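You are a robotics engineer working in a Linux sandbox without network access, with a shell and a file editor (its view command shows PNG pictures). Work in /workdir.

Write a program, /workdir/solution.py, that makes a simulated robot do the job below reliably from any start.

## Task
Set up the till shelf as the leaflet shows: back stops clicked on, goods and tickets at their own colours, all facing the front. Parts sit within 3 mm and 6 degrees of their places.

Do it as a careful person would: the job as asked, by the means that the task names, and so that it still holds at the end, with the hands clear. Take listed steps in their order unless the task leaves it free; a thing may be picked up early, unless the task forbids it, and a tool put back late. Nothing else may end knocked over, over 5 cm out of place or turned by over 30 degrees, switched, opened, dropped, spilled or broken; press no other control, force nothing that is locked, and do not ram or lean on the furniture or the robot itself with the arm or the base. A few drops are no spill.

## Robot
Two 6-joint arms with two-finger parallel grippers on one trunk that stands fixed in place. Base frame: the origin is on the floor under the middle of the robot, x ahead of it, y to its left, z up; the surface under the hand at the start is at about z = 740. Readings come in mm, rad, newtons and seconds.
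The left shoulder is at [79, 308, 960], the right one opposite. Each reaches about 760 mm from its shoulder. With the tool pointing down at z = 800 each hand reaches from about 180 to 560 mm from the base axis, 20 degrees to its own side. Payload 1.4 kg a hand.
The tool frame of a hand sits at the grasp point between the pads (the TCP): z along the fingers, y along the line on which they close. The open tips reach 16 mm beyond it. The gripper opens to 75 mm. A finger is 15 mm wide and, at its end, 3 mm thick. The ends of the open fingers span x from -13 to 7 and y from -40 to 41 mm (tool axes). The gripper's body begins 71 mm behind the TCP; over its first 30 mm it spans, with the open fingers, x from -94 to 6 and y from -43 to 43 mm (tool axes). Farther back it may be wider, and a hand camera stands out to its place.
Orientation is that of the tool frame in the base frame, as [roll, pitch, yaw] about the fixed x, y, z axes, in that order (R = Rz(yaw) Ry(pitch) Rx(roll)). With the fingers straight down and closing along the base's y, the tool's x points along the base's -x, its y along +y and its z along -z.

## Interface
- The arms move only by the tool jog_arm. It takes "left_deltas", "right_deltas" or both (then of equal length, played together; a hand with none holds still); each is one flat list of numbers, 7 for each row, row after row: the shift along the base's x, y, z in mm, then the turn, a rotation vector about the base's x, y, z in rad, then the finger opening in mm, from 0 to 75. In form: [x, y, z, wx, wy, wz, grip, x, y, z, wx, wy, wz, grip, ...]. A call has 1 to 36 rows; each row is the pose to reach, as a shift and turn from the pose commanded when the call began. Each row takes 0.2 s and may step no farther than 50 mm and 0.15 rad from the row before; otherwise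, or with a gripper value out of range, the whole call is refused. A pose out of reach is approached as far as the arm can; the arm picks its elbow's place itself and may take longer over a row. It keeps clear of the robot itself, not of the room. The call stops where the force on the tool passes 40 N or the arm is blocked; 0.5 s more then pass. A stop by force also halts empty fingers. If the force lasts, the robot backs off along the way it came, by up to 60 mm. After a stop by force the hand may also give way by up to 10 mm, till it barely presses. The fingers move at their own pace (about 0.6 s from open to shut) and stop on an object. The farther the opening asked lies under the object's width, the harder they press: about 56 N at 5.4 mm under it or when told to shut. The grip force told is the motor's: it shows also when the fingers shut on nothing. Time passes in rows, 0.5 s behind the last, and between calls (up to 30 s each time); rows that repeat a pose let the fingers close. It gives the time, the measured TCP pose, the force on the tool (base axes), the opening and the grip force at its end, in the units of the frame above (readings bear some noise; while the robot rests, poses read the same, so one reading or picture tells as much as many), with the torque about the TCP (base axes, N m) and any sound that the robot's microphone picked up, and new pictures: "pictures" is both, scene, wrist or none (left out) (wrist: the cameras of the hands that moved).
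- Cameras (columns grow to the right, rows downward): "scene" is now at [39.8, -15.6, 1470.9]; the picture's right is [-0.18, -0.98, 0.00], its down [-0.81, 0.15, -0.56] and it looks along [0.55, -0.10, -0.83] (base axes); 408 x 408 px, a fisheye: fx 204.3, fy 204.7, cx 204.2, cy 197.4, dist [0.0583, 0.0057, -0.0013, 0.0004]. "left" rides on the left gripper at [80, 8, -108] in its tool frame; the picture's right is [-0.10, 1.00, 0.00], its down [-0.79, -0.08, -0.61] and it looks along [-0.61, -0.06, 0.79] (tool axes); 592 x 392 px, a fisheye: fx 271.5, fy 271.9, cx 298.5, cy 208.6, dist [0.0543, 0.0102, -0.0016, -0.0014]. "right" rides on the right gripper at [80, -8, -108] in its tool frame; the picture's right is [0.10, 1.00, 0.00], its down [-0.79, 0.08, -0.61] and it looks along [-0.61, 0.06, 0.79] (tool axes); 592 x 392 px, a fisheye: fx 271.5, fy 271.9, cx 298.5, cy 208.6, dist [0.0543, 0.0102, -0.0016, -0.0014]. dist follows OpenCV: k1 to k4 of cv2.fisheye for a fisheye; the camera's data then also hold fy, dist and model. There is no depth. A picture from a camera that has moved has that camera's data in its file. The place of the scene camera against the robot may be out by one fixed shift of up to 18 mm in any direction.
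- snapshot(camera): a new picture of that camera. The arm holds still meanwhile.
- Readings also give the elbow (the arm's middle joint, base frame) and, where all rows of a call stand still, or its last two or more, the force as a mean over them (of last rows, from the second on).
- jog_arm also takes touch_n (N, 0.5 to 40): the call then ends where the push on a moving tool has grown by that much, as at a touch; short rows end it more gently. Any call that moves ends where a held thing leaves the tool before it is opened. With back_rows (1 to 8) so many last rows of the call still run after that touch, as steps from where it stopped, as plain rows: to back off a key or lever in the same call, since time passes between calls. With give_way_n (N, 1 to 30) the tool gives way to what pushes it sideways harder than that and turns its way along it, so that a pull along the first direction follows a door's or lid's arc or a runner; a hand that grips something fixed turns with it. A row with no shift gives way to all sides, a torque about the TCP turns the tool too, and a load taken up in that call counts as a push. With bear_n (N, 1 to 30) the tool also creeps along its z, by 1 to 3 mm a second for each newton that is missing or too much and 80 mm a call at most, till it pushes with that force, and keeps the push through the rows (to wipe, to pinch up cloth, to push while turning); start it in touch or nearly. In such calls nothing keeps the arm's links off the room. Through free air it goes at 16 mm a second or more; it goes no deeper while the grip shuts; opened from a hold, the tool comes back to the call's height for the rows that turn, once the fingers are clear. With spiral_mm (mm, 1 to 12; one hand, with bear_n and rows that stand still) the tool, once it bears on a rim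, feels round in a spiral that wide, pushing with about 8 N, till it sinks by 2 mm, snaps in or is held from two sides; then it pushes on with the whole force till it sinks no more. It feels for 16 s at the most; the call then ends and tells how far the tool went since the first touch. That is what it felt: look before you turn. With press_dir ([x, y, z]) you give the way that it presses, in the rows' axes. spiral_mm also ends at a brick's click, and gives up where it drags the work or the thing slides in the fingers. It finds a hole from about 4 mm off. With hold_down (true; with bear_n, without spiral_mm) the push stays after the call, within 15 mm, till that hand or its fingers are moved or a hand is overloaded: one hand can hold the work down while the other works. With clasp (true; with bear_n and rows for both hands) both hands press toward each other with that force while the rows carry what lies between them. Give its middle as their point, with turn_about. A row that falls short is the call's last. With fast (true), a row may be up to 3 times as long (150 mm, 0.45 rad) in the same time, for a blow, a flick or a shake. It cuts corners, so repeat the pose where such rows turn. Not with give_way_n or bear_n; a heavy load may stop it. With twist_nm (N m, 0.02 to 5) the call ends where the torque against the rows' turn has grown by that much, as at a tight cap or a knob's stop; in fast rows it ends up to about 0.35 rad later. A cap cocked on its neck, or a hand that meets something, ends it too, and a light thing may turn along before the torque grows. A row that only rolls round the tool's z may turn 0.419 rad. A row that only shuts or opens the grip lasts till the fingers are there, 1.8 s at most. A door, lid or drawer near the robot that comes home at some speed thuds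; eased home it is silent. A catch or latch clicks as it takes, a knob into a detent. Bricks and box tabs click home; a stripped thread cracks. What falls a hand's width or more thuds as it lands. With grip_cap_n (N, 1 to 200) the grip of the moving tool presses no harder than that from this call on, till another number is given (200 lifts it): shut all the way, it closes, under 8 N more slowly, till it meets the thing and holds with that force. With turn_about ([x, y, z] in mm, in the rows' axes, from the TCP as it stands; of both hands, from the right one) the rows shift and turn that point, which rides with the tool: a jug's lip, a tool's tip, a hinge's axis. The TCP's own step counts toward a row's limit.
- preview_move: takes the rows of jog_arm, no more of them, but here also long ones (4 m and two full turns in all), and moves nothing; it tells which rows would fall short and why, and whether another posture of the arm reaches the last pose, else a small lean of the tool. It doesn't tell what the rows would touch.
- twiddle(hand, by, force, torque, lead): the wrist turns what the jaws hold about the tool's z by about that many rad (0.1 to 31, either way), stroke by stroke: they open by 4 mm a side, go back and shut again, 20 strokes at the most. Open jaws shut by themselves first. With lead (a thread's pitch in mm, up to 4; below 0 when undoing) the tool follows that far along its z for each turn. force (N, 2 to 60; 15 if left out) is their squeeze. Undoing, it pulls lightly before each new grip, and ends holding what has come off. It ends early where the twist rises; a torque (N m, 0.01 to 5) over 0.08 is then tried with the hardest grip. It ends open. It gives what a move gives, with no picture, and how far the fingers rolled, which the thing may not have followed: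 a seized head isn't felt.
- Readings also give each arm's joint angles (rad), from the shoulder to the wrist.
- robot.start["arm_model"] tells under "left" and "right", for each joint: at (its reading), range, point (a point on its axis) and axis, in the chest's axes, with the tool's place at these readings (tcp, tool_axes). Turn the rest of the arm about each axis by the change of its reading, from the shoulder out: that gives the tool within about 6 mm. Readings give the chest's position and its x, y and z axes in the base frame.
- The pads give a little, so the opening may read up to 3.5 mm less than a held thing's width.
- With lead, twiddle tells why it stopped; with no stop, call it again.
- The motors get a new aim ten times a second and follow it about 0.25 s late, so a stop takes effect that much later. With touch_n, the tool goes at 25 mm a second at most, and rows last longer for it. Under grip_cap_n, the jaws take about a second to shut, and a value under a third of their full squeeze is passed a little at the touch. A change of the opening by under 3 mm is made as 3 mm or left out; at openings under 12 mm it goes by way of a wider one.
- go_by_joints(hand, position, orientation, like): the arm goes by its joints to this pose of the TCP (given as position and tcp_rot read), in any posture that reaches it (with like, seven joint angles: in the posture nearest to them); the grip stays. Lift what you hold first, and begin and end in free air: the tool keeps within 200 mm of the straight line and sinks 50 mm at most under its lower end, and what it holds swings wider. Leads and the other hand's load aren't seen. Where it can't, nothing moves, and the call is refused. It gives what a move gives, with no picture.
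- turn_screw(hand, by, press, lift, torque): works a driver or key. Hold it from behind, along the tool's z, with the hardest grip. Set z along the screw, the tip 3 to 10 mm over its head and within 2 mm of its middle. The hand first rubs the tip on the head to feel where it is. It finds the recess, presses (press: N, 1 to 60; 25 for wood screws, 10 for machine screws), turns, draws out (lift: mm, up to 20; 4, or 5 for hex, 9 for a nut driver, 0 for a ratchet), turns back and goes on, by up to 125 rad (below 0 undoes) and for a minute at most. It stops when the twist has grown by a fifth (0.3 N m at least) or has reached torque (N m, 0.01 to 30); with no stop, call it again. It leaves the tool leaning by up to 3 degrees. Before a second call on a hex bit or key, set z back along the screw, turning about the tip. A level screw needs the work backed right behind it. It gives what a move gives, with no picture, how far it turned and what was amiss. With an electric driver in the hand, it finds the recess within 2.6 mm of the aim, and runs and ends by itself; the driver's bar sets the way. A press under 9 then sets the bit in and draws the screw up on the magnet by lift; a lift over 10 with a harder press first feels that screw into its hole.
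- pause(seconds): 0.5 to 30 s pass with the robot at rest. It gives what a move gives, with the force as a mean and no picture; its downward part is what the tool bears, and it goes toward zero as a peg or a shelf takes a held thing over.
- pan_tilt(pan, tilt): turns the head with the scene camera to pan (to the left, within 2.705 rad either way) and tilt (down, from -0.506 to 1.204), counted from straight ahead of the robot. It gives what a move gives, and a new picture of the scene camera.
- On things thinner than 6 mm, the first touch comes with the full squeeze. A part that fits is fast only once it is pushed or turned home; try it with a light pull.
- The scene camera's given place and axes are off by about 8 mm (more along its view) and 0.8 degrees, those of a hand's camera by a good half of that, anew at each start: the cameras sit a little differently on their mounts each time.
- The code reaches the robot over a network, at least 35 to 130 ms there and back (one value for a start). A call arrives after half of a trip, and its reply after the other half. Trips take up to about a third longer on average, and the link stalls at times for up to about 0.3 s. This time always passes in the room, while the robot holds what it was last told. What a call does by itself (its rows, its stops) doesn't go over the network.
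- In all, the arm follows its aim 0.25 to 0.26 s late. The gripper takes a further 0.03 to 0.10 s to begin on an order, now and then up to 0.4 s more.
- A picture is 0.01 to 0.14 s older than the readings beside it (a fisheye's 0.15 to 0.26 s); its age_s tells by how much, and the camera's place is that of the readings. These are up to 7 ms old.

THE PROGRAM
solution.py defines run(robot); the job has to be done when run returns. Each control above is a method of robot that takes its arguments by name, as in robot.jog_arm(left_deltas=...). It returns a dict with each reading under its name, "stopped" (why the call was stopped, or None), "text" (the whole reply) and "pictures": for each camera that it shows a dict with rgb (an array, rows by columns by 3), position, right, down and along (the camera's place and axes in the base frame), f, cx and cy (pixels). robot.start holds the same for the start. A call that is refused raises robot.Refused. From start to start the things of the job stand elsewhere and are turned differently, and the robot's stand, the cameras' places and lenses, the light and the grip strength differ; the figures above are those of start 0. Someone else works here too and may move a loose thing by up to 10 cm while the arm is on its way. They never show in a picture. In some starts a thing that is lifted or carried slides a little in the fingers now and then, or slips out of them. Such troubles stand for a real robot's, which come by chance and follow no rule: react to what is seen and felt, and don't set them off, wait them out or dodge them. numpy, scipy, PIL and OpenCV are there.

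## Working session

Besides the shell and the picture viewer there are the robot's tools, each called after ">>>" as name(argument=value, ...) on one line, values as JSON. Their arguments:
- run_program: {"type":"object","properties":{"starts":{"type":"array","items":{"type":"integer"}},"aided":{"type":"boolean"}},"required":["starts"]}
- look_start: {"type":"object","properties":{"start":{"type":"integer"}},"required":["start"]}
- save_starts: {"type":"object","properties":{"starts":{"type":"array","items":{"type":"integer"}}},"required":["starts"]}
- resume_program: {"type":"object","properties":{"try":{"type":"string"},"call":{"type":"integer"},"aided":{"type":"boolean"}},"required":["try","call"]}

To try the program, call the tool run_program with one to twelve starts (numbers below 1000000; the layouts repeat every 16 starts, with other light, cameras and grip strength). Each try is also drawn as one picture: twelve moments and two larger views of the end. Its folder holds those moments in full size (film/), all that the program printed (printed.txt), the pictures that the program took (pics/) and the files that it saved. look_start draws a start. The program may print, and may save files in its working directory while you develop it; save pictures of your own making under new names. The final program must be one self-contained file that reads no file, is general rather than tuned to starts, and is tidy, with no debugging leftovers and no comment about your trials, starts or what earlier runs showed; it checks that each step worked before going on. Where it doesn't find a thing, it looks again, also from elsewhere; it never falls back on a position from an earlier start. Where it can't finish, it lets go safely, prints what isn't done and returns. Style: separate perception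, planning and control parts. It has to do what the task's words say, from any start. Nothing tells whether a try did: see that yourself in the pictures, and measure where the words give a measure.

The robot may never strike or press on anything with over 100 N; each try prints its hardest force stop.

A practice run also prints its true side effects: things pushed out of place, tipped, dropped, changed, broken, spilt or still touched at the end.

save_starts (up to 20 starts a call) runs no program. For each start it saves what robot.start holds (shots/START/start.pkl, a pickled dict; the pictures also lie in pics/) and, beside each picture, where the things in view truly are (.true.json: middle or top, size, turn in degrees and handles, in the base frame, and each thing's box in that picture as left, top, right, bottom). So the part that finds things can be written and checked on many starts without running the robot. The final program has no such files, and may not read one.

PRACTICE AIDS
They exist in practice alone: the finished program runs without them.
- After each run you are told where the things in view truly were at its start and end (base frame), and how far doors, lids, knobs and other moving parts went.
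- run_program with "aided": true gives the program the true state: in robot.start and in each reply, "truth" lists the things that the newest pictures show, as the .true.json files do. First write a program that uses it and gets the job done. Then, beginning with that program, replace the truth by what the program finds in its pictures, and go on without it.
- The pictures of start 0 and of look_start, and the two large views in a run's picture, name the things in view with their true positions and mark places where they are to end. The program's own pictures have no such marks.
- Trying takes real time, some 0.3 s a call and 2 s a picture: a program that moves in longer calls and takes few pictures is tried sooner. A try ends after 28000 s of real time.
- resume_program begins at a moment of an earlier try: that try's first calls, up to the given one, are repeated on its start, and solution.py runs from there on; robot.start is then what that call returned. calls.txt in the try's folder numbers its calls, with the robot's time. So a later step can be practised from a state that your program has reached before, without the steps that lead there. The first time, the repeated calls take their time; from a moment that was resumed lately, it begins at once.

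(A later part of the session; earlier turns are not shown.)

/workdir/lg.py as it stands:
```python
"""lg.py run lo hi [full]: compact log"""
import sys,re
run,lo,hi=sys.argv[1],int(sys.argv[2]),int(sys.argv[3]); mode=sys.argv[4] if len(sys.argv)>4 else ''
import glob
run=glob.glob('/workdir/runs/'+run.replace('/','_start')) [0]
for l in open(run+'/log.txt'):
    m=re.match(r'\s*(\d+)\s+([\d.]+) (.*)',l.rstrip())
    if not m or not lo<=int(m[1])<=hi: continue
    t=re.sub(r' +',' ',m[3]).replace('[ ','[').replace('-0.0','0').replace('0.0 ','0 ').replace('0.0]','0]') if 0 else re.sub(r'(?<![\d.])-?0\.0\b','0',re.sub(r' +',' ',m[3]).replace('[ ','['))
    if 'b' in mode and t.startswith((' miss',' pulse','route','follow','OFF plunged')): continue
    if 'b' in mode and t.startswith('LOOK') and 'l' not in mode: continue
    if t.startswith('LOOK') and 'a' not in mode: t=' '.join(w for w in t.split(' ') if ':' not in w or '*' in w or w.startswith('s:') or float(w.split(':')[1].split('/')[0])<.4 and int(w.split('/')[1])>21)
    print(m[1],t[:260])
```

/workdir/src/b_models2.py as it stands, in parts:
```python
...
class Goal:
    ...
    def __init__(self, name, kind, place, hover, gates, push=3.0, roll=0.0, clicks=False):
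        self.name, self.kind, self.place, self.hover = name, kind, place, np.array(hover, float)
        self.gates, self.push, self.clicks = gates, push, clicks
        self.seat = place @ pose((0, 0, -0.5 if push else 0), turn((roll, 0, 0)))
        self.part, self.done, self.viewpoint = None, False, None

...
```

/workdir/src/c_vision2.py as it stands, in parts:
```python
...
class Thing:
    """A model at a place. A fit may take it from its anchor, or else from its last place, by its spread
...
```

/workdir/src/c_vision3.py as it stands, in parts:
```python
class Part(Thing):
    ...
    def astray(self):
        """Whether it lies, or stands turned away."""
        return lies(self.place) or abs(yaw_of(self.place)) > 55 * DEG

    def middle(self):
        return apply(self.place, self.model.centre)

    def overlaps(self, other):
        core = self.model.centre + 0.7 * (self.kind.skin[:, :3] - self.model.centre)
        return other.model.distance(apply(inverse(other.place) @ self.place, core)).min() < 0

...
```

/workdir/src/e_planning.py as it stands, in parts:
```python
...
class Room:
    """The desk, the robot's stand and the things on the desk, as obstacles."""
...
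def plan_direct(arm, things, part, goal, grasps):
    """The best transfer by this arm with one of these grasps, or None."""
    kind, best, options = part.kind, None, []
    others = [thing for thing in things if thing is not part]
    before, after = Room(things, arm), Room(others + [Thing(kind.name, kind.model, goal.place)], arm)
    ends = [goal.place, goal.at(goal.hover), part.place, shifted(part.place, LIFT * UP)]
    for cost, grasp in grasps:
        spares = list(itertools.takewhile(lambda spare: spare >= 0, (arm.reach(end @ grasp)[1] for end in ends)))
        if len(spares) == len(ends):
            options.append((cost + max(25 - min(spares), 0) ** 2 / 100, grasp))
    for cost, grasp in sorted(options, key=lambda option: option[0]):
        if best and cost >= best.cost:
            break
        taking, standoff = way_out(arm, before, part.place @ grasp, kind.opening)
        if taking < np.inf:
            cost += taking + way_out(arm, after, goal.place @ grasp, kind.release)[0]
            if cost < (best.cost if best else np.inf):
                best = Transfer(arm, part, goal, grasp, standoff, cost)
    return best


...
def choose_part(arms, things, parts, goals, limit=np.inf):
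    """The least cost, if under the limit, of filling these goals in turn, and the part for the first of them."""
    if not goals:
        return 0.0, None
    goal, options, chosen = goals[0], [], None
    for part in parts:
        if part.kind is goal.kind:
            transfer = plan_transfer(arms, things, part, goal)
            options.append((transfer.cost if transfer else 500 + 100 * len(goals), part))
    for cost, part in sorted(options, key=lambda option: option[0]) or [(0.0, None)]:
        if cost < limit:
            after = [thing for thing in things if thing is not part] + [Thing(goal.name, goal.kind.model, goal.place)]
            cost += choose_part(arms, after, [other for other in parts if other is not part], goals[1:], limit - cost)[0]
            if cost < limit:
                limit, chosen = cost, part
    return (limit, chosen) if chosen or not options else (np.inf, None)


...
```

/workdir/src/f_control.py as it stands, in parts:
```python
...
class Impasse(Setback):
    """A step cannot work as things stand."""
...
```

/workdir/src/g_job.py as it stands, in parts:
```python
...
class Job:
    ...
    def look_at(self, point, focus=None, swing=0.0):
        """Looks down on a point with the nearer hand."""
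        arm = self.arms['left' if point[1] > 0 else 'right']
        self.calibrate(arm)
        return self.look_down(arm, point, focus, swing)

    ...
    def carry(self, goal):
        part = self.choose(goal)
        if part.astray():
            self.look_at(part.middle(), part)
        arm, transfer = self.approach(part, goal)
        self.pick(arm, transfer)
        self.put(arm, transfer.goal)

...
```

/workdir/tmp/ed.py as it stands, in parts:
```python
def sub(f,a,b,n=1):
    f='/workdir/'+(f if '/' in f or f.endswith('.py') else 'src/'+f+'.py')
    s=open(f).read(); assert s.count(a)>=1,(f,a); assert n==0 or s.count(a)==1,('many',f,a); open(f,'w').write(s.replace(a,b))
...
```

```bash
cd /workdir && python - <<'E'
import sys; sys.path.insert(0,'tmp')
from ed import *
sub('src/b_models2.py',"""        self.name, self.kind, self.place, self.hover = name, kind, place, np.array(hover, float)
        self.gates, self.push, self.clicks = gates, push, clicks
""","""        self.name, self.kind, self.model, self.place = name, kind, kind.model, place
        self.hover, self.gates, self.push, self.clicks = np.array(hover, float), gates, push, clicks
""")
sub('src/e_planning.py',"Room(others + [Thing(kind.name, kind.model, goal.place)], arm)","Room(others + [goal], arm)")
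sub('src/e_planning.py',"[thing for thing in things if thing is not part] + [Thing(goal.name, goal.kind.model, goal.place)]","[thing for thing in things if thing is not part] + [goal]")
sub('src/g_job.py',"""            self.look_at(part.middle(), part)
        arm, transfer""","""            self.look_at(part.middle(), part)
        elif any(other.astray() and other.overlaps(goal) for other in self.bench.parts):
            raise Impasse('a fallen part lies in the way')
        arm, transfer""")
E
python build.py && python tmp/t20.py 0 2 && free -m | head -2
```

```text
0 blue  [ 414 -342] h129 [R t15>75 c23 [350   0] y-68] OK 1s
1 green [ 535 -331] h162 [R t35>35 c27 [ 371 -219] lie] [L t50>40 c18 [350 -40] y45] OK 5s
               total        used        free      shared  buff/cache   available
Mem:            3984         369        3514          13         351        3615
```

>>> run_program(starts=[97,101,103,105,106,107,108,109,110], aided=false)

```text
start 97: the program ran to its end; ended at 749 s after 522 calls; force stops 0; side effects: none; picture: runs/033_start97/film.png
truly, at the start (base frame, mm): shelf divider middle [540.0, 103.0, 775.0], turned -90.0 degrees; shelf divider middle [540.0, 57.0, 775.0], turned -90.0 degrees; bubble mix bottle middle [561.0, -310.0, 801.0], turned -85.0 degrees; bubble mix bottle middle [690.0, -368.0, 801.0], turned -86.0 degrees; pink price ticket middle [585.0, 175.0, 769.0], turned -90.0 degrees; cotton bud box middle [716.0, -191.0, 799.0], turned -89.0 degrees; cotton bud box middle [440.0, -405.0, 799.0], turned -59.0 degrees; blue price ticket middle [465.0, 175.0, 769.0], turned -90.0 degrees; hand gel bottle middle [404.0, -278.0, 803.0], turned -114.0 degrees; hand gel bottle middle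 [536.0, -414.0, 803.0], turned -83.0 degrees; green price ticket middle [525.0, 175.0, 769.0], turned -90.0 degrees; back stop middle [363.0, 213.0, 774.0], turned -60.0 degrees; back stop middle [516.0, 283.0, 774.0], turned -106.0 degrees; back stop middle [689.0, 176.0, 774.0], turned -105.0 degrees
truly, at the end (base frame, mm): shelf divider middle [540.0, -52.0, 791.0], turned -90.0 degrees; shelf divider middle [539.0, -135.0, 791.0], turned -90.0 degrees; bubble mix bottle middle [492.0, -24.0, 825.0], turned -91.0 degrees; bubble mix bottle middle [543.0, -24.0, 825.0], turned -89.0 degrees; pink price ticket middle [447.0, -23.0, 769.0], turned -91.0 degrees; cotton bud box middle [522.0, -94.0, 823.0], turned -90.0 degrees; cotton bud box middle [486.0, -93.0, 823.0], turned -90.0 degrees; blue price ticket middle [448.0, -94.0, 769.0], turned -90.0 degrees; hand gel bottle middle [485.0, -170.0, 827.0], turned -90.0 degrees; hand gel bottle middle [525.0, -171.0, 827.0], turned -90.0 degrees; green price ticket middle [447.0, -171.0, 769.0], turned -90.0 degrees
back stop of the blue lane: the back stop cannot be taken and brought there
blue ticket: the blue ticket has not stayed in its place
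second look: the blue ticket has not stayed in its place
blue ticket: the blue ticket has not stayed in its place
The shelf is set up.
wall 1471 s, sim 749 s, calls 522

start 101: the program ran to its end; ended at 629 s after 455 calls; force stops 0; side effects: none; picture: runs/033_start101/film.png
truly, at the start (base frame, mm): shelf divider middle [490.0, 503.0, 775.0], turned -90.0 degrees; shelf divider middle [490.0, 457.0, 775.0], turned -90.0 degrees; bubble mix bottle middle [490.0, 143.0, 801.0], turned -100.0 degrees; bubble mix bottle middle [667.0, -4.0, 801.0], turned -93.0 degrees; pink price ticket middle [535.0, 575.0, 769.0], turned -90.0 degrees; cotton bud box middle [655.0, 231.0, 799.0], turned -66.0 degrees; cotton bud box middle [481.0, 22.0, 799.0], turned -69.0 degrees; blue price ticket middle [415.0, 575.0, 769.0], turned -90.0 degrees; hand gel bottle middle [305.0, 195.0, 803.0], turned -64.0 degrees; hand gel bottle middle [401.0, 116.0, 803.0], turned -103.0 degrees; green price ticket middle [475.0, 575.0, 769.0], turned -90.0 degrees; back stop middle [332.0, 690.0, 774.0], turned -115.0 degrees; back stop middle [605.0, 558.0, 774.0], turned -56.0 degrees; back stop middle [647.0, 643.0, 774.0], turned -59.0 degrees; till shelf middle [484.0, 300.0, 774.0], turned -90.0 degrees
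truly, at the end (base frame, mm): shelf divider middle [490.0, 503.0, 775.0], turned -90.0 degrees; shelf divider middle [364.0, -75.0, 741.0], turned 54.0 degrees; bubble mix bottle middle [490.0, 143.0, 801.0], turned -100.0 degrees; bubble mix bottle middle [667.0, -4.0, 801.0], turned -93.0 degrees; pink price ticket middle [535.0, 575.0, 769.0], turned -90.0 degrees; cotton bud box middle [655.0, 231.0, 799.0], turned -66.0 degrees; cotton bud box middle [481.0, 22.0, 799.0], turned -69.0 degrees; blue price ticket middle [415.0, 575.0, 769.0], turned -90.0 degrees; hand gel bottle middle [305.0, 195.0, 803.0], turned -64.0 degrees; hand gel bottle middle [401.0, 116.0, 803.0], turned -103.0 degrees; green price ticket middle [475.0, 575.0, 769.0], turned -90.0 degrees; back stop middle [332.0, 690.0, 774.0], turned -115.0 degrees; back stop middle [605.0, 558.0, 774.0], turned -56.0 degrees; back stop middle [647.0, 643.0, 774.0], turned -59.0 degrees
ere it was
right divider: the divider is not where it was
right divider: the divider is not where it was
right divider: the divider is not where it was
left divider: the divider is not where it was
left divider: the divider is not where it was
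left divider: the divider is not where it was
left divider: the divider is not where it was
right divider: the divider is not where it was
right divider: the divider is not where it was
right divider: the divider is not where it was
right divider: the divider is not where it was
left divider: the divider is not where it was
left divider: the divider is not where it was
left divider: the divider is not where it was
left divider: the divider is not where it was
right divider: the divider is not where it was
right divider: the divider is not where it was
right divider: the divider is not where it was
right divider: the divider is not where it was
left divider: the divider is not where it was
left divider: the divider is not where it was
left divider: the divider is not where it was
left divider: the divider is not where it was
right divider: the divider is not where it was
right divider: the divider is not where it was
right divider: the divider is not where it was
right divider: the divider is not where it was
left divider: the divider is not where it was
left divider: the divider is not where it was
left divider: the divider is not where it was
left divider: the divider is not where it was
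right divider: the divider is not where it was
right divider: the divider is not where it was
right divider: the divider is not where it was
right divider: the divider is not where it was
left divider: the divider is not where it was
left divider: the divider is not where it was
left divider: the divider is not where it was
left divider: the divider is not where it was
right divider: the divider is not where it was
right divider: the divider is not where it was
right divider: the divider is not where it was
right divider: the divider is not where it was
left divider: the divider is not where it was
left divider: the divider is not where it was
left divider: the divider is not where it was
left divider: the divider is not where it was
Not done: right divider, left divider, back stop of the green lane, back stop of the blue lane, back stop of the pink lane, rear blue box, rear green bottle, rear pink bottle, front blue box, front green bottle, front pink bottle, blue ticket, green ticket, pink ticket
wall 1203 s, sim 629 s, calls 455

start 103: the program ran to its end; ended at 732 s after 509 calls; force stops 0; side effects: none; picture: runs/033_start103/film.png
truly, at the start (base frame, mm): shelf divider middle [540.0, 153.0, 775.0], turned -90.0 degrees; shelf divider middle [540.0, 107.0, 775.0], turned -90.0 degrees; bubble mix bottle middle [535.0, -234.0, 801.0], turned -73.0 degrees; bubble mix bottle middle [663.0, -373.0, 801.0], turned -106.0 degrees; pink price ticket middle [585.0, 225.0, 769.0], turned -90.0 degrees; cotton bud box middle [602.0, -255.0, 799.0], turned -89.0 degrees; cotton bud box middle [442.0, -386.0, 799.0], turned -60.0 degrees; blue price ticket middle [465.0, 225.0, 769.0], turned -90.0 degrees; hand gel bottle middle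 [445.0, -230.0, 803.0], turned -88.0 degrees; hand gel bottle middle [532.0, -363.0, 803.0], turned -70.0 degrees; green price ticket middle [525.0, 225.0, 769.0], turned -90.0 degrees; back stop middle [403.0, 289.0, 774.0], turned -114.0 degrees; back stop middle [528.0, 320.0, 774.0], turned -74.0 degrees; back stop middle [619.0, 328.0, 774.0], turned -110.0 degrees; till shelf middle [534.0, -50.0, 774.0], turned -90.0 degrees
truly, at the end (base frame, mm): shelf divider middle [540.0, -1.0, 791.0], turned -90.0 degrees; shelf divider middle [540.0, -85.0, 791.0], turned -90.0 degrees; bubble mix bottle middle [492.0, 27.0, 825.0], turned -91.0 degrees; bubble mix bottle middle [543.0, 26.0, 825.0], turned -91.0 degrees; pink price ticket middle [448.0, 27.0, 769.0], turned -90.0 degrees; cotton bud box middle [522.0, -45.0, 823.0], turned -90.0 degrees; cotton bud box middle [485.0, -43.0, 823.0], turned -90.0 degrees; blue price ticket middle [448.0, -43.0, 769.0], turned -90.0 degrees; hand gel bottle middle [484.0, -121.0, 827.0], turned -90.0 degrees; hand gel bottle middle [525.0, -121.0, 827.0], turned -91.0 degrees; green price ticket middle [447.0, -120.0, 769.0], turned -91.0 degrees
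blue ticket: the blue ticket has not stayed in its place
green ticket: the green ticket has not stayed in its place
The shelf is set up.
wall 1459 s, sim 732 s, calls 509

start 105: the program ran to its end; ended at 681 s after 450 calls; force stops 0; side effects: none; picture: runs/033_start105/film.png
truly, at the start (base frame, mm): shelf divider middle [540.0, 153.0, 775.0], turned -90.0 degrees; shelf divider middle [540.0, 107.0, 775.0], turned -90.0 degrees; bubble mix bottle middle [562.0, -242.0, 801.0], turned -106.0 degrees; bubble mix bottle middle [747.0, -284.0, 801.0], turned -100.0 degrees; pink price ticket middle [585.0, 225.0, 769.0], turned -90.0 degrees; cotton bud box middle [709.0, -181.0, 799.0], turned -89.0 degrees; cotton bud box middle [405.0, -376.0, 799.0], turned -69.0 degrees; blue price ticket middle [465.0, 225.0, 769.0], turned -90.0 degrees; hand gel bottle middle [431.0, -244.0, 803.0], turned -80.0 degrees; hand gel bottle middle [538.0, -337.0, 803.0], turned -71.0 degrees; green price ticket middle [525.0, 225.0, 769.0], turned -90.0 degrees; back stop middle [474.0, 364.0, 774.0], turned -112.0 degrees; back stop middle [524.0, 324.0, 774.0], turned -77.0 degrees; back stop middle [723.0, 198.0, 774.0], turned -84.0 degrees; till shelf middle [534.0, -50.0, 774.0], turned -90.0 degrees
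truly, at the end (base frame, mm): shelf divider middle [539.0, -3.0, 791.0], turned -90.0 degrees; shelf divider middle [540.0, -86.0, 791.0], turned -90.0 degrees; bubble mix bottle middle [491.0, 26.0, 825.0], turned -90.0 degrees; bubble mix bottle middle [542.0, 26.0, 825.0], turned -90.0 degrees; pink price ticket middle [449.0, 27.0, 769.0], turned -90.0 degrees; cotton bud box middle [523.0, -46.0, 823.0], turned -90.0 degrees; cotton bud box middle [484.0, -46.0, 823.0], turned -90.0 degrees; blue price ticket middle [448.0, -43.0, 769.0], turned -89.0 degrees; hand gel bottle middle [485.0, -120.0, 827.0], turned -90.0 degrees; hand gel bottle middle [526.0, -120.0, 827.0], turned -90.0 degrees; green price ticket middle [447.0, -120.0, 769.0], turned -90.0 degrees
second look: the pink ticket has not stayed in its place
The shelf is set up.
wall 1300 s, sim 681 s, calls 450

start 106: the program ran to its end; ended at 968 s after 857 calls; force stops 0; side effects: none; picture: runs/033_start106/film.png
truly, at the start (base frame, mm): shelf divider middle [490.0, 503.0, 775.0], turned -90.0 degrees; shelf divider middle [490.0, 457.0, 775.0], turned -90.0 degrees; bubble mix bottle middle [509.0, 84.0, 801.0], turned -106.0 degrees; bubble mix bottle middle [620.0, -3.0, 801.0], turned -71.0 degrees; pink price ticket middle [535.0, 575.0, 769.0], turned -90.0 degrees; cotton bud box middle [589.0, 131.0, 799.0], turned -93.0 degrees; cotton bud box middle [409.0, 113.0, 799.0], turned -68.0 degrees; blue price ticket middle [415.0, 575.0, 769.0], turned -90.0 degrees; hand gel bottle middle [324.0, 158.0, 803.0], turned -126.0 degrees; hand gel bottle middle [490.0, 0.0, 803.0], turned -73.0 degrees; green price ticket middle [475.0, 575.0,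 769.0], turned -90.0 degrees; back stop middle [301.0, 661.0, 774.0], turned -122.0 degrees; back stop middle [352.0, 654.0, 774.0], turned -88.0 degrees; back stop middle [634.0, 689.0, 774.0], turned -92.0 degrees
truly, at the end (base frame, mm): shelf divider middle [490.0, 503.0, 775.0], turned -90.0 degrees; shelf divider middle [377.0, -130.0, 741.0], turned 65.0 degrees; bubble mix bottle middle [509.0, 84.0, 801.0], turned -106.0 degrees; bubble mix bottle middle [620.0, -3.0, 801.0], turned -71.0 degrees; pink price ticket middle [535.0, 575.0, 769.0], turned -90.0 degrees; cotton bud box middle [589.0, 131.0, 799.0], turned -93.0 degrees; cotton bud box middle [409.0, 113.0, 799.0], turned -68.0 degrees; hand gel bottle middle [324.0, 158.0, 803.0], turned -126.0 degrees; hand gel bottle middle [490.0, 0.0, 803.0], turned -73.0 degrees; green price ticket middle [475.0, 575.0, 769.0], turned -90.0 degrees; back stop middle [301.0, 661.0, 774.0], turned -122.0 degrees; back stop middle [352.0, 654.0, 774.0], turned -88.0 degrees; back stop middle [634.0, 689.0, 774.0], turned -92.0 degrees
the divider
right divider: the fingers missed the divider
right divider: the fingers missed the divider
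right divider: the fingers missed the divider
right divider: the fingers missed the divider
left divider: the fingers missed the divider
left divider: the fingers missed the divider
left divider: the fingers missed the divider
left divider: the fingers missed the divider
right divider: the fingers missed the divider
right divider: the fingers missed the divider
right divider: the fingers missed the divider
right divider: the fingers missed the divider
left divider: the fingers missed the divider
left divider: the fingers missed the divider
left divider: the fingers missed the divider
left divider: the fingers missed the divider
right divider: the fingers missed the divider
right divider: the fingers missed the divider
right divider: the fingers missed the divider
right divider: the fingers missed the divider
left divider: the fingers missed the divider
left divider: the fingers missed the divider
left divider: the fingers missed the divider
left divider: the fingers missed the divider
right divider: the fingers missed the divider
right divider: the fingers missed the divider
right divider: the fingers missed the divider
right divider: the fingers missed the divider
left divider: the fingers missed the divider
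left divider: the fingers missed the divider
left divider: the fingers missed the divider
left divider: the fingers missed the divider
right divider: the fingers missed the divider
right divider: the fingers missed the divider
right divider: the fingers missed the divider
right divider: the fingers missed the divider
left divider: the fingers missed the divider
left divider: the fingers missed the divider
left divider: the fingers missed the divider
left divider: the fingers missed the divider
right divider: the fingers missed the divider
right divider: the fingers missed the divider
right divider: the fingers missed the divider
right divider: the fingers missed the divider
left divider: the fingers missed the divider
left divider: the fingers missed the divider
left divider: the fingers missed the divider
left divider: the fingers missed the divider
Not done: right divider, left divider, back stop of the green lane, back stop of the blue lane, back stop of the pink lane, rear blue box, rear green bottle, rear pink bottle, front blue box, front green bottle, front pink bottle, blue ticket, green ticket, pink ticket
wall 1531 s, sim 968 s, calls 857

start 107: the program ran to its end; ended at 1401 s after 924 calls; force stops 0; side effects: ts ticket0 is still touched; picture: runs/033_start107/film.png
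truly, at the start (base frame, mm): shelf divider middle [540.0, 153.0, 775.0], turned -90.0 degrees; shelf divider middle [540.0, 107.0, 775.0], turned -90.0 degrees; bubble mix bottle middle [538.0, -263.0, 801.0], turned -69.0 degrees; bubble mix bottle middle [668.0, -326.0, 801.0], turned -96.0 degrees; pink price ticket middle [585.0, 225.0, 769.0], turned -90.0 degrees; cotton bud box middle [650.0, -231.0, 799.0], turned -71.0 degrees; cotton bud box middle [451.0, -370.0, 799.0], turned -51.0 degrees; blue price ticket middle [465.0, 225.0, 769.0], turned -90.0 degrees; hand gel bottle middle [454.0, -224.0, 803.0], turned -71.0 degrees; hand gel bottle middle [567.0, -385.0, 803.0], turned -90.0 degrees; green price ticket middle [525.0, 225.0, 769.0], turned -90.0 degrees; back stop middle [365.0, 272.0, 774.0], turned -91.0 degrees; back stop middle [518.0, 313.0, 774.0], turned -78.0 degrees; back stop middle [653.0, 254.0, 774.0], turned -124.0 degrees
truly, at the end (base frame, mm): shelf divider middle [540.0, -1.0, 791.0], turned -90.0 degrees; shelf divider middle [541.0, -85.0, 791.0], turned -90.0 degrees; bubble mix bottle middle [543.0, 27.0, 825.0], turned -92.0 degrees; bubble mix bottle middle [492.0, 27.0, 825.0], turned -90.0 degrees; pink price ticket middle [448.0, 27.0, 773.0], turned -89.0 degrees; cotton bud box middle [485.0, -43.0, 823.0], turned -90.0 degrees; cotton bud box middle [522.0, -43.0, 823.0], turned -90.0 degrees; blue price ticket middle [448.0, -43.0, 769.0], turned -90.0 degrees; hand gel bottle middle [485.0, -120.0, 827.0], turned -90.0 degrees; hand gel bottle middle [525.0, -119.0, 827.0], turned -90.0 degrees; green price ticket middle [447.0, -120.0, 769.0], turned -90.0 degrees; till shelf middle [534.0, -50.0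, 774.0], turned -90.0 degrees; leaflet middle [851.0, -6.0, 873.0], turned -107.0 degrees
second look: the pink ticket has not stayed in its place
pink ticket: the pink ticket has not stayed in its place
second look: the pink ticket has not stayed in its place
pink ticket: the pink ticket has not stayed in its place
second look: the pink ticket has not stayed in its place
pink ticket: the pink ticket has not stayed in its place
pink ticket: the pink ticket has not stayed in its place
pink ticket: the pink ticket has not stayed in its place
second look: the pink ticket has not stayed in its place
second look: the pink ticket has not stayed in its place
pink ticket: the pink ticket has not stayed in its place
pink ticket: the pink ticket has not stayed in its place
second look: the pink ticket has not stayed in its place
second look: the pink ticket has not stayed in its place
in call
    if _NOW[0] > LIMIT or time.time() - _T0 > 7000: raise RuntimeError('dev limit')
                                                    ^^^^^^^^^^^^^^^^^^^^^^^^^^^^^^^
RuntimeError: dev limit

wall 2642 s, sim 1401 s, calls 924

start 108: the program ran to its end; ended at 712 s after 481 calls; force stops 0; side effects: none; picture: runs/033_start108/film.png
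truly, at the start (base frame, mm): shelf divider middle [540.0, 153.0, 775.0], turned -90.0 degrees; shelf divider middle [540.0, 107.0, 775.0], turned -90.0 degrees; bubble mix bottle middle [553.0, -204.0, 801.0], turned -99.0 degrees; bubble mix bottle middle [639.0, -338.0, 801.0], turned -66.0 degrees; pink price ticket middle [585.0, 225.0, 769.0], turned -90.0 degrees; cotton bud box middle [662.0, -245.0, 799.0], turned -106.0 degrees; cotton bud box middle [445.0, -355.0, 799.0], turned -67.0 degrees; blue price ticket middle [465.0, 225.0, 769.0], turned -90.0 degrees; hand gel bottle middle [454.0, -237.0, 803.0], turned -105.0 degrees; hand gel bottle middle [560.0, -389.0, 803.0], turned -89.0 degrees; green price ticket middle [525.0, 225.0, 769.0], turned -90.0 degrees; back stop middle [358.0, 299.0, 774.0], turned -99.0 degrees; back stop middle [520.0, 322.0, 774.0], turned -75.0 degrees; back stop middle [722.0, 224.0, 774.0], turned -67.0 degrees; till shelf middle [534.0, -50.0, 774.0], turned -90.0 degrees
truly, at the end (base frame, mm): shelf divider middle [540.0, -2.0, 791.0], turned -90.0 degrees; shelf divider middle [540.0, -85.0, 791.0], turned -90.0 degrees; bubble mix bottle middle [543.0, 27.0, 825.0], turned -89.0 degrees; bubble mix bottle middle [491.0, 25.0, 825.0], turned -90.0 degrees; pink price ticket middle [448.0, 27.0, 769.0], turned -90.0 degrees; cotton bud box middle [484.0, -42.0, 823.0], turned -90.0 degrees; cotton bud box middle [522.0, -43.0, 823.0], turned -90.0 degrees; blue price ticket middle [447.0, -43.0, 769.0], turned -90.0 degrees; hand gel bottle middle [484.0, -120.0, 827.0], turned -90.0 degrees; hand gel bottle middle [525.0, -120.0, 827.0], turned -89.0 degrees; green price ticket middle [448.0, -120.0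, 769.0], turned -90.0 degrees
second look: the pink ticket has not stayed in its place
The shelf is set up.
wall 1407 s, sim 712 s, calls 481

start 109: the program ran to its end; ended at 640 s after 428 calls; force stops 0; side effects: none; picture: runs/033_start109/film.png
truly, at the start (base frame, mm): shelf divider middle [540.0, 153.0, 775.0], turned -90.0 degrees; shelf divider middle [540.0, 107.0, 775.0], turned -90.0 degrees; bubble mix bottle middle [558.0, -218.0, 801.0], turned -117.0 degrees; bubble mix bottle middle [638.0, -377.0, 801.0], turned -101.0 degrees; pink price ticket middle [585.0, 225.0, 769.0], turned -90.0 degrees; cotton bud box middle [666.0, -246.0, 799.0], turned -95.0 degrees; cotton bud box middle [443.0, -359.0, 799.0], turned -80.0 degrees; blue price ticket middle [465.0, 225.0, 769.0], turned -90.0 degrees; hand gel bottle middle [454.0, -223.0, 803.0], turned -80.0 degrees; hand gel bottle middle [537.0, -302.0, 803.0], turned -80.0 degrees; green price ticket middle [525.0, 225.0, 769.0], turned -90.0 degrees; back stop middle [430.0, 353.0, 774.0], turned -92.0 degrees; back stop middle [486.0, 303.0, 774.0], turned -86.0 degrees; back stop middle [672.0, 178.0, 774.0], turned -93.0 degrees; till shelf middle [534.0, -50.0, 774.0], turned -90.0 degrees
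truly, at the end (base frame, mm): shelf divider middle [540.0, -2.0, 791.0], turned -90.0 degrees; shelf divider middle [540.0, -85.0, 791.0], turned -90.0 degrees; bubble mix bottle middle [543.0, 25.0, 825.0], turned -91.0 degrees; bubble mix bottle middle [492.0, 27.0, 825.0], turned -90.0 degrees; pink price ticket middle [447.0, 27.0, 769.0], turned -90.0 degrees; cotton bud box middle [484.0, -43.0, 823.0], turned -90.0 degrees; cotton bud box middle [522.0, -42.0, 823.0], turned -90.0 degrees; blue price ticket middle [448.0, -43.0, 769.0], turned -90.0 degrees; hand gel bottle middle [524.0, -120.0, 827.0], turned -92.0 degrees; hand gel bottle middle [484.0, -121.0, 827.0], turned -90.0 degrees; green price ticket middle [447.0, -120.0, 769.0], turned -91.0 degrees
green ticket: the green ticket has not stayed in its place
The shelf is set up.
wall 1283 s, sim 640 s, calls 428

start 110: the program ran to its end; ended at 791 s after 494 calls; force stops 0; side effects: none; picture: runs/033_start110/film.png
truly, at the start (base frame, mm): shelf divider middle [540.0, 103.0, 775.0], turned -90.0 degrees; shelf divider middle [540.0, 57.0, 775.0], turned -90.0 degrees; bubble mix bottle middle [566.0, -305.0, 801.0], turned -105.0 degrees; bubble mix bottle middle [703.0, -393.0, 801.0], turned -103.0 degrees; pink price ticket middle [585.0, 175.0, 769.0], turned -90.0 degrees; cotton bud box middle [685.0, -215.0, 799.0], turned -125.0 degrees; cotton bud box middle [385.0, -402.0, 799.0], turned -85.0 degrees; blue price ticket middle [465.0, 175.0, 769.0], turned -90.0 degrees; hand gel bottle middle [431.0, -265.0, 803.0], turned -128.0 degrees; hand gel bottle middle [548.0, -446.0, 803.0], turned -118.0 degrees; green price ticket middle [525.0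, 175.0, 769.0], turned -90.0 degrees; back stop middle [441.0, 268.0, 774.0], turned -61.0 degrees; back stop middle [505.0, 255.0, 774.0], turned -72.0 degrees; back stop middle [625.0, 241.0, 774.0], turned -129.0 degrees; till shelf middle [534.0, -100.0, 774.0], turned -90.0 degrees
truly, at the end (base frame, mm): shelf divider middle [540.0, -51.0, 791.0], turned -90.0 degrees; shelf divider middle [539.0, -135.0, 791.0], turned -90.0 degrees; bubble mix bottle middle [492.0, -24.0, 825.0], turned -91.0 degrees; bubble mix bottle middle [543.0, -23.0, 825.0], turned -89.0 degrees; pink price ticket middle [448.0, -23.0, 769.0], turned -90.0 degrees; cotton bud box middle [521.0, -94.0, 823.0], turned -90.0 degrees; cotton bud box middle [484.0, -93.0, 823.0], turned -90.0 degrees; blue price ticket middle [448.0, -93.0, 769.0], turned -91.0 degrees; hand gel bottle middle [485.0, -171.0, 827.0], turned -91.0 degrees; hand gel bottle middle [526.0, -171.0, 827.0], turned -88.0 degrees; green price ticket middle [448.0, -170.0, 769.0], turned -90.0 degrees
green ticket: the green ticket has not stayed in its place
green ticket: the green ticket has not stayed in its place
green ticket: the green ticket has not stayed in its place
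green ticket: the green ticket has not stayed in its place
The shelf is set up.
wall 1531 s, sim 791 s, calls 494
```

```bash
cd /workdir && python lg.py 033/101 0 32 | cut -c1-220; echo; python lg.py 033/106 8 30 | cut -c1-220
```

```text
5 survey [509.8 302.5] 0.4 [('divider', 509, 460), ('divider', 508, 506), ('blue ticket', 433, 577), ('green ticket', 493, 577), ('pink ticket', 553, 578), ('green bottle', 324, 198), ('green bottle', 419, 120), ('pink b
5 PLAN divider [509.0 460.0 748.0] yaw 0 -> right divider [510.0 268.0] yaw 0 left tilt 20 yaw 0 cost 3.5
5 route left [[390, 302, 965]]
6 follow l 13 rows, short [1 7 1 -3 7 0] [-1 1 1 -1 -1 -1] mm [0.6 1.5 -2.4] open 75.0
7 LOOK l tool [18.2 1.7 1.2] [-2.1 1.0 5.7] s:0.74/541
7 PLAN divider [509.0 460.0 748.0] yaw 0 -> right divider [510.0 268.0] yaw 0 left tilt 20 yaw 0 cost 3.5
7 route left [[471, 461, 857]]
8 follow l 9 rows, short [-1 7 -5 -5 -4 6] [1 1 -1 -1 -1 1] mm [2.4 0.1 -1.1] open 26.0
9 LOOK l tool [3.8 -4.9 -0.7] [-0.3 0.4 0] s:0.81/587 d*:0.91/59 col 0.96
9 PLAN divider [508.0 459.0 748.0] yaw 0 -> right divider [510.0 268.0] yaw 0 left tilt 20 yaw 0 cost 3.5
10 follow l 5 rows, short [-3 2 4 -12 2 3] [-1 1 1 -1 1 1] mm [1.2 -0.2 -1.3] open 26.0
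11 LOOK l tool [0.1 0 -0.1] [0 0 0.1] s:0.73/520 d*:0.87/61 col 0.72
11  miss [1.4 -0.2 -0.6 0 -0.1 -0.1]
12  pulse [0 0 0 -3 -6 4] -> [1 0 1 -8 -5 5]
12  miss [-0.8 -0.4 -0.7 0 0 0]
13 grip 0 -> 2.1 N 60.1 None
14 follow l 3 rows, short [1 -4 0 10 -1 1] [0 -1 -1 1 0 0] mm [-1.8 -0.2 1.5] open 2.1
14 route left [[487, 460, 900], [486, 267, 848]]
15 follow l 12 rows, short [-1 -10 5 -6 6 -7] [-1 -1 1 -1 1 -1] mm [0.9 0.1 2.7] open 2.0
16 LOOK l tool [0.2 1.8 0.4] [0.4 0 -0.2] grip [-0.8 -0.2 -0.4] [-0.2 0.8 -0.6] s:0.80/761 d:0.33/31 d*:0.81/52 col 0.85
17 follow l 2 rows, short [0 1 5 -6 1 -4] [-1 1 1 -1 1 -1] mm [-0.6 -0.1 -1.6] open 2.0
17  miss [0.1 -0.2 -0.5 0 0 0.4]
18 LOOK l tool [-0.3 0.1 0.3] [0 0 0] grip [0.9 -0.2 0.4] [-0.2 -0.7 0] s:0.80/809 d:0.26/28 d*:0.93/65 col 0.90
18  miss [-0.3 0 -0.8 0.1 0.4 0.4]
18 OFF lined right divider [3.4 -0.3 25.4] [-0.2 -0.7 -0.2]
19  pulse [0 34 0 0 0 0] -> [2 25 -1 -1 -2 1]
19 OFF plunged right divider [-0.5 0.6 15.3] [-0.2 0.7 -0.2]
20 LOOK l tool [0.2 -0.6 0.5] [0 -0.1 0] grip [-0.6 0.2 -0.2] [0 0.6 0.1] s:0.75/820 d:0.26/24 d*:0.87/35 col 0.88
20 OFF seen right divider [-0.8 0.2 15.6] [-0.1 1.3 -0.1]
21  pulse [0 12 0 0 0 0] -> [0 3 -3 3 0 -1]
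21 OFF plunged right divider [-0.8 0.3 15.0] [-0.1 1.4 -0.1]
22 LOOK l tool [0.1 -0.1 0.3] [0 0 0] grip [0 0 0] [0 0 0] s:0.77/812 d:0.34/24 d*:0.87/35 col 0.88
22 OFF seen right divider [-0.7 0.2 15.3] [-0.1 1.4 -0.1]
23  pulse [0 12 0 0 0 0] -> [0 1 -3 3 0 0]
23 OFF plunged right divider [-0.5 0.2 15.4] [-0.1 1.5 -0.1]
24 LOOK l tool [-0.1 0 -0.3] [0 0 0] grip [0 0 0] [0 0 0] s:0.78/810 d:0.30/24 d*:0.84/35 col 0.90
24 OFF seen right divider [-0.6 0.2 15.2] [0 1.5 -0.1]
24  miss [-1.0 -0.1 2.6 0 -0.9 0.2]
25  pulse [0 -20 0 3 0 -2] -> [0 -16 -2 4 0 0]
25  miss [0.1 -0.1 0.4 0 -0.5 0.2]
26 LOOK l tool [-0.4 0.1 -0.9] [0 0.1 0] grip [0.2 -0.1 0.1] [-0.1 -0.1 0] s:0.77/809 d:0.28/26 d*:0.82/49 col 0.88
26  miss [0 -0.1 0.6 0.1 -0.5 0.3]
26 OFF lined right divider [1.4 0 21.2] [-0.1 0.7 -0.1]
27  pulse [0 24 0 0 0 0] -> [1 18 1 -1 -1 0]
27 OFF plunged right divider [-1.8 0.6 13.7] [-0.1 1.7 -0.1]
28 LOOK l tool [0.5 -0.4 0.9] [0 -0.1 0] grip [0.1 0.1 0] [0.1 -0.4 0] s:0.77/836 d:0.37/24 d*:0.90/36 col 0.87
28 OFF seen right divider [-1.1 0.2 14.7] [0 1.2 -0.1]
29 follow l 3 rows, short [-1 22 25 -44 5 -8] [-1 1 1 -1 1 -1] mm [-1.7 0 -13.0] open 2.0
31 LOOK l tool [0 0.3 -0.3] [0 0 0.1] grip [-0.1 0.1 0] [0.1 0.2 0.2] s:0.75/817 d*:0.65/52 col 0.87
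31 OFF seated right divider [1.4 0 12.9] [2.5 0.2 -0.2]
31 RETRY the divider does not sit right
32 follow l 3 rows, short [-1 -2 2 9 0 -1] [0 -1 -1 1 0 0] mm [-2.6 0 -0.1] open 2.0
32 route left [[486, 267, 848]]

8 follow l 9 rows, short [1 1 3 -5 -4 4] [1 1 -1 -1 -1 1] mm [0.2 -0.1 -0.8] open 26.6
9 LOOK l tool [-2.3 -1.5 -0.7] [-0.2 0 0] s:0.78/585 d*:0.90/66 col 0.91
9 PLAN divider [500.0 441.0 748.0] yaw -0 -> right divider [499.0 249.0] yaw -0 left tilt 20 yaw 0 cost 3.5
10 follow l 5 rows, short [-1 5 0 -5 2 5] [-1 1 1 -1 1 -1] mm [0.2 0.2 -2.1] open 26.6
11 LOOK l tool [0.8 1.4 0.3] [0.1 -0.2 0.3] s:0.66/490 d*:0.87/77 col 0.69
11  miss [-0.8 -0.7 -1.2 0 0 -0.2]
12  pulse [0 0 0 5 -6 4] -> [2 -1 -1 7 -5 5]
12  miss [0.6 -0.5 -1.3 0.2 0 0]
13  pulse [0 0 0 0 -6 0] -> [2 0 -1 1 -2 0]
13  miss [0.7 -0.7 -1.4 0.2 0 -0.1]
14  pulse [-5 0 0 0 4 0] -> [-4 0 0 0 2 0]
14  miss [0 -0.1 -1.5 0.2 0 0]
15 grip 0 -> 2.2 N 58.9 None
16 follow l 3 rows, short [0 -3 -5 12 -2 0] [0 -1 -1 1 0 0] mm [-0.4 -0.5 2.2] open 2.2
16 route left [[476, 443, 902], [475, 250, 849]]
17 follow l 12 rows, short [1 -8 4 -6 2 -6] [-1 -1 1 -1 1 -1] mm [1.1 0.4 2.2] open 2.2
18 LOOK l tool [1.5 1.4 0] [0.5 0.1 -0.4] grip [-1.9 -0.1 -0.7] [-0.1 1.7 -0.1] s:0.78/756 d*:0.89/57 col 0.90
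19 follow l 3 rows, short [0 -7 4 -8 1 -1] [0 -1 1 -1 1 -1] mm [1.4 -0.2 1.9] open 2.2
19  miss [1.5 -0.2 0.7 0 -0.4 0.1]
20  pulse [0 -5 0 -4 0 0] -> [1 1 -1 1 -1 1]
20  miss [1.3 -0.6 0.7 0 -0.4 0.1]
21  pulse [0 -5 0 -3 -2 0] -> [1 -2 0 -5 -2 0]
21  miss [-0.6 -0.4 0.3 0.1 -0.2 0.1]
22 LOOK l tool [0.1 0.1 0.1] [0.1 0 0.1] grip [0 -0.1 0] [-0.1 0 0] s:0.78/744 d*:0.97/45 col 0.89
22  miss [-0.7 -0.6 0.3 0.1 -0.1 0]
22 OFF lined right divider [2.3 0.3 22.2] [-0.1 0.2 0]
23  pulse [0 24 0 0 0 0] -> [1 27 2 -13 0 1]
23 OFF plunged right divider [0.2 1.1 11.3] [0 1.2 0]
24 LOOK l tool [0.5 -0.9 0.6] [-0.1 -0.1 -0.1] grip [1.5 0.1 0.6] [0 -1.0 0.2] s:0.72/807 d*:0.75/47 col 0.92
24 OFF seen right divider [2.3 0.1 12.6] [-0.1 0 0.1]
25 follow l 3 rows, short [-2 17 14 -20 5 3] [-1 1 1 -1 1 -1] mm [-2.7 0.6 -9.2] open 2.2
27 LOOK l tool [-0.3 1.1 -0.4] [0.1 0.1 0.1] grip [0 0.1 0] [0.1 0 0.1] s:0.72/815 d*:0.81/41 col 0.92
27 OFF seated right divider [2.8 -0.1 8.8] [2.3 -0.5 0.2]
27 RETRY the divider does not sit right
28 follow l 3 rows, short [-2 1 -7 11 -1 0] [0 -1 -1 1 0 0] mm [-0.2 -0.7 1.0] open 2.2
28 route left [[475, 250, 849]]
29 follow l 2 rows, short [4 -5 1 6 -11 2] [1 -1 0 1 -1 1] mm [-1.2 0.1 1.5] open 2.2
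30 LOOK l tool [-0.6 -0.8 -0.4] [0 0 -0.1] grip [-1.3 -0.3 -0.6] [-0.1 0.9 -0.2] s:0.77/761 d*:1.00/73 col 0.89
30  miss [9.4 0.2 -2.8 -0.2 -0.5 0.4]
```

```bash
cd /workdir && python lg.py 033/101 32 110 b | cut -c1-200 | head -60; echo; python lg.py 033/106 30 110 b | cut -c1-200 | head -60
```

```text
36 OFF lined right divider [3.6 -0.7 25.4] [0.1 0.5 -0.1]
38 OFF seen right divider [-0.7 -0.1 13.0] [0.3 1.9 0]
41 OFF seated right divider [4.0 -0.3 9.5] [2.5 -1.1 0.2]
41 RETRY the divider does not sit right
49 OFF lined right divider [3.2 -0.1 24.3] [-0.2 0 0.1]
51 OFF seen right divider [-1.3 0.1 13.1] [0 1.6 0.1]
54 OFF seated right divider [1.7 -0.1 12.8] [2.6 0.1 -0.1]
54 RETRY the divider does not sit right
55 SETBACK the divider does not sit right
61 OFF lined rack [1.7 0.3 24.3] [-0.6 0.1 0.2]
63 OFF seen rack [-2.3 -0.2 13.8] [-0.8 1.1 0.2]
65 OFF seated rack [-1.7 -0.1 13.7] [-0.3 0.9 0.2]
66 grip 18.0 -> 18.1 N 0.1 None
68 PLAN divider [509.0 459.0 748.0] yaw 1 -> right divider [510.0 268.0] yaw 0 left tilt 20 yaw 0 cost 3.5
70 PLAN divider [509.0 459.0 748.0] yaw 1 -> right divider [510.0 268.0] yaw 0 left tilt 20 yaw 0 cost 3.5
74 grip 0 -> 2.1 N 59.8 None
80 OFF lined right divider [2.4 -0.7 23.2] [-0.3 0.6 -0.3]
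82 OFF seen right divider [-5.0 1.1 6.9] [0.6 3.1 0.2]
82 RETRY the divider has gone down beside its place
87 OFF lined right divider [2.8 -0.8 24.1] [-0.2 0.2 -0.3]
89 OFF seen right divider [-4.9 0.7 7.1] [0.5 2.7 0.2]
89 RETRY the divider has gone down beside its place
95 OFF lined right divider [2.6 -0.8 23.5] [-0.3 0 -0.3]
97 OFF seen right divider [-4.6 0.9 8.0] [0.5 2.4 0.2]
97 RETRY the divider has gone down beside its place
98 SETBACK the divider has gone down beside its place
102 OFF lined rack [1.1 0.8 23.1] [-0.1 0.1 0.1]
104 OFF seen rack [-3.8 -0.1 10.3] [-0.5 2.2 0.6]
104 RETRY the divider has gone down beside its place
110 OFF lined rack [2.5 0.8 25.8] [0 -0.5 0]

36 OFF lined right divider [1.3 -0.3 21.8] [0.5 0.6 0.1]
38 OFF seen right divider [-2.2 0 12.9] [0.7 1.7 0.1]
41 OFF seated right divider [-0.5 -0.2 12.9] [2.4 0.7 -0.1]
41 RETRY the divider does not sit right
47 OFF lined right divider [2.5 -0.8 25.0] [0.1 0.6 -0.1]
49 OFF seen right divider [-0.9 -0.1 13.0] [0.5 1.3 0]
52 OFF seated right divider [1.7 0.1 12.8] [2.2 0.4 -0.1]
52 RETRY the divider does not sit right
53 SETBACK the divider does not sit right
60 OFF lined rack [3.4 0.4 26.3] [-0.3 -0.8 0]
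62 OFF seen rack [-1.2 -0.2 14.0] [-0.5 0.5 0.2]
64 OFF seated rack [-0.8 -0.1 13.9] [-0.4 0.4 0.2]
65 grip 18.0 -> 18.0 N 0 None
67 PLAN divider [500.0 441.0 748.0] yaw -0 -> right divider [499.0 249.0] yaw -0 left tilt 20 yaw 0 cost 3.5
69 PLAN divider [500.0 441.0 748.0] yaw -0 -> right divider [499.0 249.0] yaw -0 left tilt 20 yaw 0 cost 3.5
75 grip 0 -> 2.2 N 59.0 None
81 OFF lined right divider [3.0 -0.9 25.0] [0.1 -0.1 -0.3]
83 OFF seen right divider [-4.8 0.6 7.9] [0.8 2.4 0.2]
83 RETRY the divider has gone down beside its place
90 OFF lined right divider [2.9 -0.9 23.9] [-0.1 0 -0.3]
92 OFF seen right divider [-4.8 0.8 7.3] [0.7 2.6 0.2]
92 RETRY the divider has gone down beside its place
99 OFF lined right divider [2.5 -0.8 23.5] [-0.4 -0.1 -0.3]
101 OFF seen right divider [-4.2 -0.1 9.4] [-0.2 2.3 -0.1]
101 RETRY the divider has gone down beside its place
102 SETBACK the divider has gone down beside its place
110 OFF lined rack [2.2 0.9 23.8] [-0.1 -0.2 0.3]
```

```bash
cd /workdir && cat src/b_models.py; grep -h "OFF seated .* divider" runs/02[6-9]*/log.txt runs/03*/log.txt | awk '{print}' | sed 's/\[ */[/g' | awk '{print $5,$7,$8,$9}' | tr -d '[]' | awk '{printf "%s %.1f %.1f %.1f\n",$1,$2,$3,$4}' | sort -k4 -n -r | head -20
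```

```text
# ======================================================================================
# Models of the things. Each has its origin under its middle and its front toward -x.
# ======================================================================================

WHITE, DARK, PINK, BLUE, GREEN, ORANGE, WOOD, SLATE, PALE = range(9)
UNKNOWN, MASKED = -1, -2
COLOUR_NAMES = {PINK: 'pink', BLUE: 'blue', GREEN: 'green'}

DESK_Z, DESK_HALF_WIDTH = 740.0, 630.0
FLOOR_Z = 23.8
COMB_X, COMB_TOP_Z = 74.8, 37.7
LIP_X, LIP_TOP_Z = 84.4, 41.9
WALL_Y, WALL_TOP_Z = 103.3, 68.8
POCKET_X, POCKET_FLOOR_Z, POCKET_TOP_Z = -92.3, 8.0, 19.9
PEG_HEIGHT = 10.0
LANE_Y = {PINK: 76.9, BLUE: 7.0, GREEN: -69.9}
PEG_X = {PINK: 41.8, BLUE: 13.8, GREEN: 17.7}
DIVIDER_Y, DIVIDER_HEIGHT = (49.0, -35.0), 55.0
RACK_Z = 8.0
DIVIDER_RACK_Y = (157.0, 203.0)
TICKET_RACK_X, TICKET_RACK_Y = (-75.0, -15.0, 45.0), 275.0
STOP_FRONT_X, STOP_SOCKET_X = -11.4, 1.3


def shelf_model():
    solids = [Solid(block((-86.7, 86.7), (-106.6, 106.6), (2.3, FLOOR_Z)), WHITE),
              Solid(block((-97.9, -86.7), (-106.6, 106.6), (2.3, POCKET_FLOOR_Z)), ORANGE)]
    for side in (-1, 1):
        comb = (side * COMB_X, side * LIP_X)
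        solids += [Solid(block((-86.7, 86.7), (side * WALL_Y, side * 106.6), (FLOOR_Z, WALL_TOP_Z)), WHITE),
                   Solid(block((side * LIP_X, side * 86.7), (-WALL_Y, WALL_Y), (FLOOR_Z, LIP_TOP_Z)), WHITE)]
        solids += [Solid(block(comb, (y - 5.15, y + 5.15), (FLOOR_Z, 33.5))
                         + block(comb, (y - 3.4, y + 3.4), (COMB_TOP_Z,)), WHITE) for y in 14.0 * np.arange(-7, 8)]
    for colour, stripe in ((PINK, (49.5, 102.3)), (BLUE, (-33.2, 46.9)), (GREEN, (-102.3, -35.8))):
        x, y = PEG_X[colour], LANE_Y[colour]
        solids += [Solid(block((-COMB_X, COMB_X), stripe, (FLOOR_Z - 1, FLOOR_Z + 0.1)), colour),
                   Solid(block((x - 6, x + 6), (y - 6, y + 6), (FLOOR_Z, FLOOR_Z + PEG_HEIGHT)), SLATE)]
        for side in (-1, 1):
            outer, length = POCKET_X + side * 5.6, (y - 28, y + 28)
            solids += [Solid(block((outer, POCKET_X + side * 2.0), length, (POCKET_FLOOR_Z, 17.5))
                             + block((outer, POCKET_X + side * 4.4), length, (POCKET_TOP_Z,)), ORANGE),
                       Solid(block((POCKET_X - 4.4, POCKET_X + 4.4), (y + side * 24.5, y + side * 28),
                                   (POCKET_FLOOR_Z, 17.5))
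                             + block((POCKET_X - 4.4, POCKET_X + 4.4), (y + side * 26.9, y + side * 28),
                                     (POCKET_TOP_Z - 0.05,)), ORANGE)]
    return Model(solids)


def racks_model():
    """The two wooden racks beside the shelf, in the shelf's frame."""
    shapes = [block((-95, 95), (141, 219), (0, RACK_Z)), block((-95, 58), (242, 308), (0, RACK_Z))]
    shapes += [block((-89.5, 89.5), (y - 7, y + 7), (RACK_Z, 28)) for y in DIVIDER_RACK_Y]
    shapes += [block((x - 7, x + 7), (244, 306), (RACK_Z, 19)) for x in TICKET_RACK_X]
    return Model([Solid(shape, WOOD, traced=False) for shape in shapes])


def ticket_model(colour):
    return Model([Solid(block((-1.5, 1.5), (-23.9, 23.9), (0.4, 41.7)), colour),
                  Solid(block((-1.6, -1.4), (-21.1, 21.1), (14.1, 28.4)), PALE)])


def bottle_model(colour, body, neck, cap, label):
    """Body and neck are (half depth, half width, top), the cap (radius, top), the label its two heights."""
    return Model([Solid(ring(*body[:2], 0) + ring(*body) + ring(*neck), colour),
                  Solid(ring(cap[0], cap[0], neck[2]) + ring(cap[0], *cap), PALE),
                  Solid(front_arc(body[0] + 0.3, body[1] + 0.3, 54.5 * DEG, label), PALE)])


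def finger_shapes(opening, padding=0.0):
    """The two fingers in the tool's frame, each as a tip and a root."""
    shapes = []
    for side in (-1, 1):
        tip, kink, root = (block((x0 - padding, x1 + padding),
                                 (side * (opening / 2 - padding), side * (opening / 2 + thick + padding)), (z,))
                           for x0, x1, thick, z in ((-5.4, 6.8, 2.74, 16 + padding), (-25.5, 6.8, 7.43, -10.8),
                                                    (-56.7, 7.3, 26.6, -58)))
        root[1] = (root[1][0], side * (opening / 2 + 12 + padding), -58)
        shapes += [tip + kink, kink + root]
    return shapes


SHELF, RACKS = shelf_model(), racks_model()
DIVIDER = Model([Solid(block((-83, 83), (-1.5, 1.5), (0, 28.5))
                       + block((-65.3, 65.3), (-1.5, 1.5), (DIVIDER_HEIGHT,)), SLATE)])
BACK_STOP = Model([Solid(block((STOP_FRONT_X, -8.6), (-19.95, 19.95), (0, 67.7)), ORANGE),
                   Solid(block((-8.6, 11.2), (-10, 10), (0, 29.7)), ORANGE),
                   Solid(block((-8.6, 10.6), (-1.3, 1.3), (29.7,)) + block((-8.6,), (-1.3, 1.3), (51.4,)), ORANGE)])
GOODS = {
    PINK: bottle_model(PINK, (25.05, 25.05, 81.2), (13.9, 13.9, 97.6), (14.0, 121.6), (17.2, 67.6)),
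    BLUE: Model([Solid(block((-17.95, 17.95), (-37.7, 37.7), (0, 91.3)), BLUE),
                 Solid(block((16.35, 17.95), (-24.7, 24.7), (91.3, 117.5)), BLUE),
                 Solid(block((-18.05, -17), (-30.5, 30.5), (17.4, 64.2)), PALE)]),
    GREEN: bottle_model(GREEN, (19.0, 31.4, 84.4), (11.9, 15.25, 102.0), (12.1, 124.6), (15.3, 72.0)),
}
TICKETS = {colour: ticket_model(colour) for colour in LANE_Y}
right 1.4 0.0 12.9
right -0.5 -0.2 12.9
right 1.7 0.1 12.8
right 1.7 -0.1 12.8
right 4.0 -0.3 9.5
right 2.8 -0.1 8.8
right 1.6 -0.1 2.3
right 1.2 0.1 1.6
right 0.8 0.2 1.1
right -0.2 0.3 0.9
right -0.2 -0.0 0.9
right 0.5 0.2 0.8
right 0.4 0.2 0.8
right 0.4 -0.2 0.8
right -0.5 0.3 0.8
left 0.5 -0.1 0.8
right 0.8 0.0 0.7
right 0.2 0.1 0.7
right -0.2 0.2 0.7
left 0.9 -0.2 0.7
```

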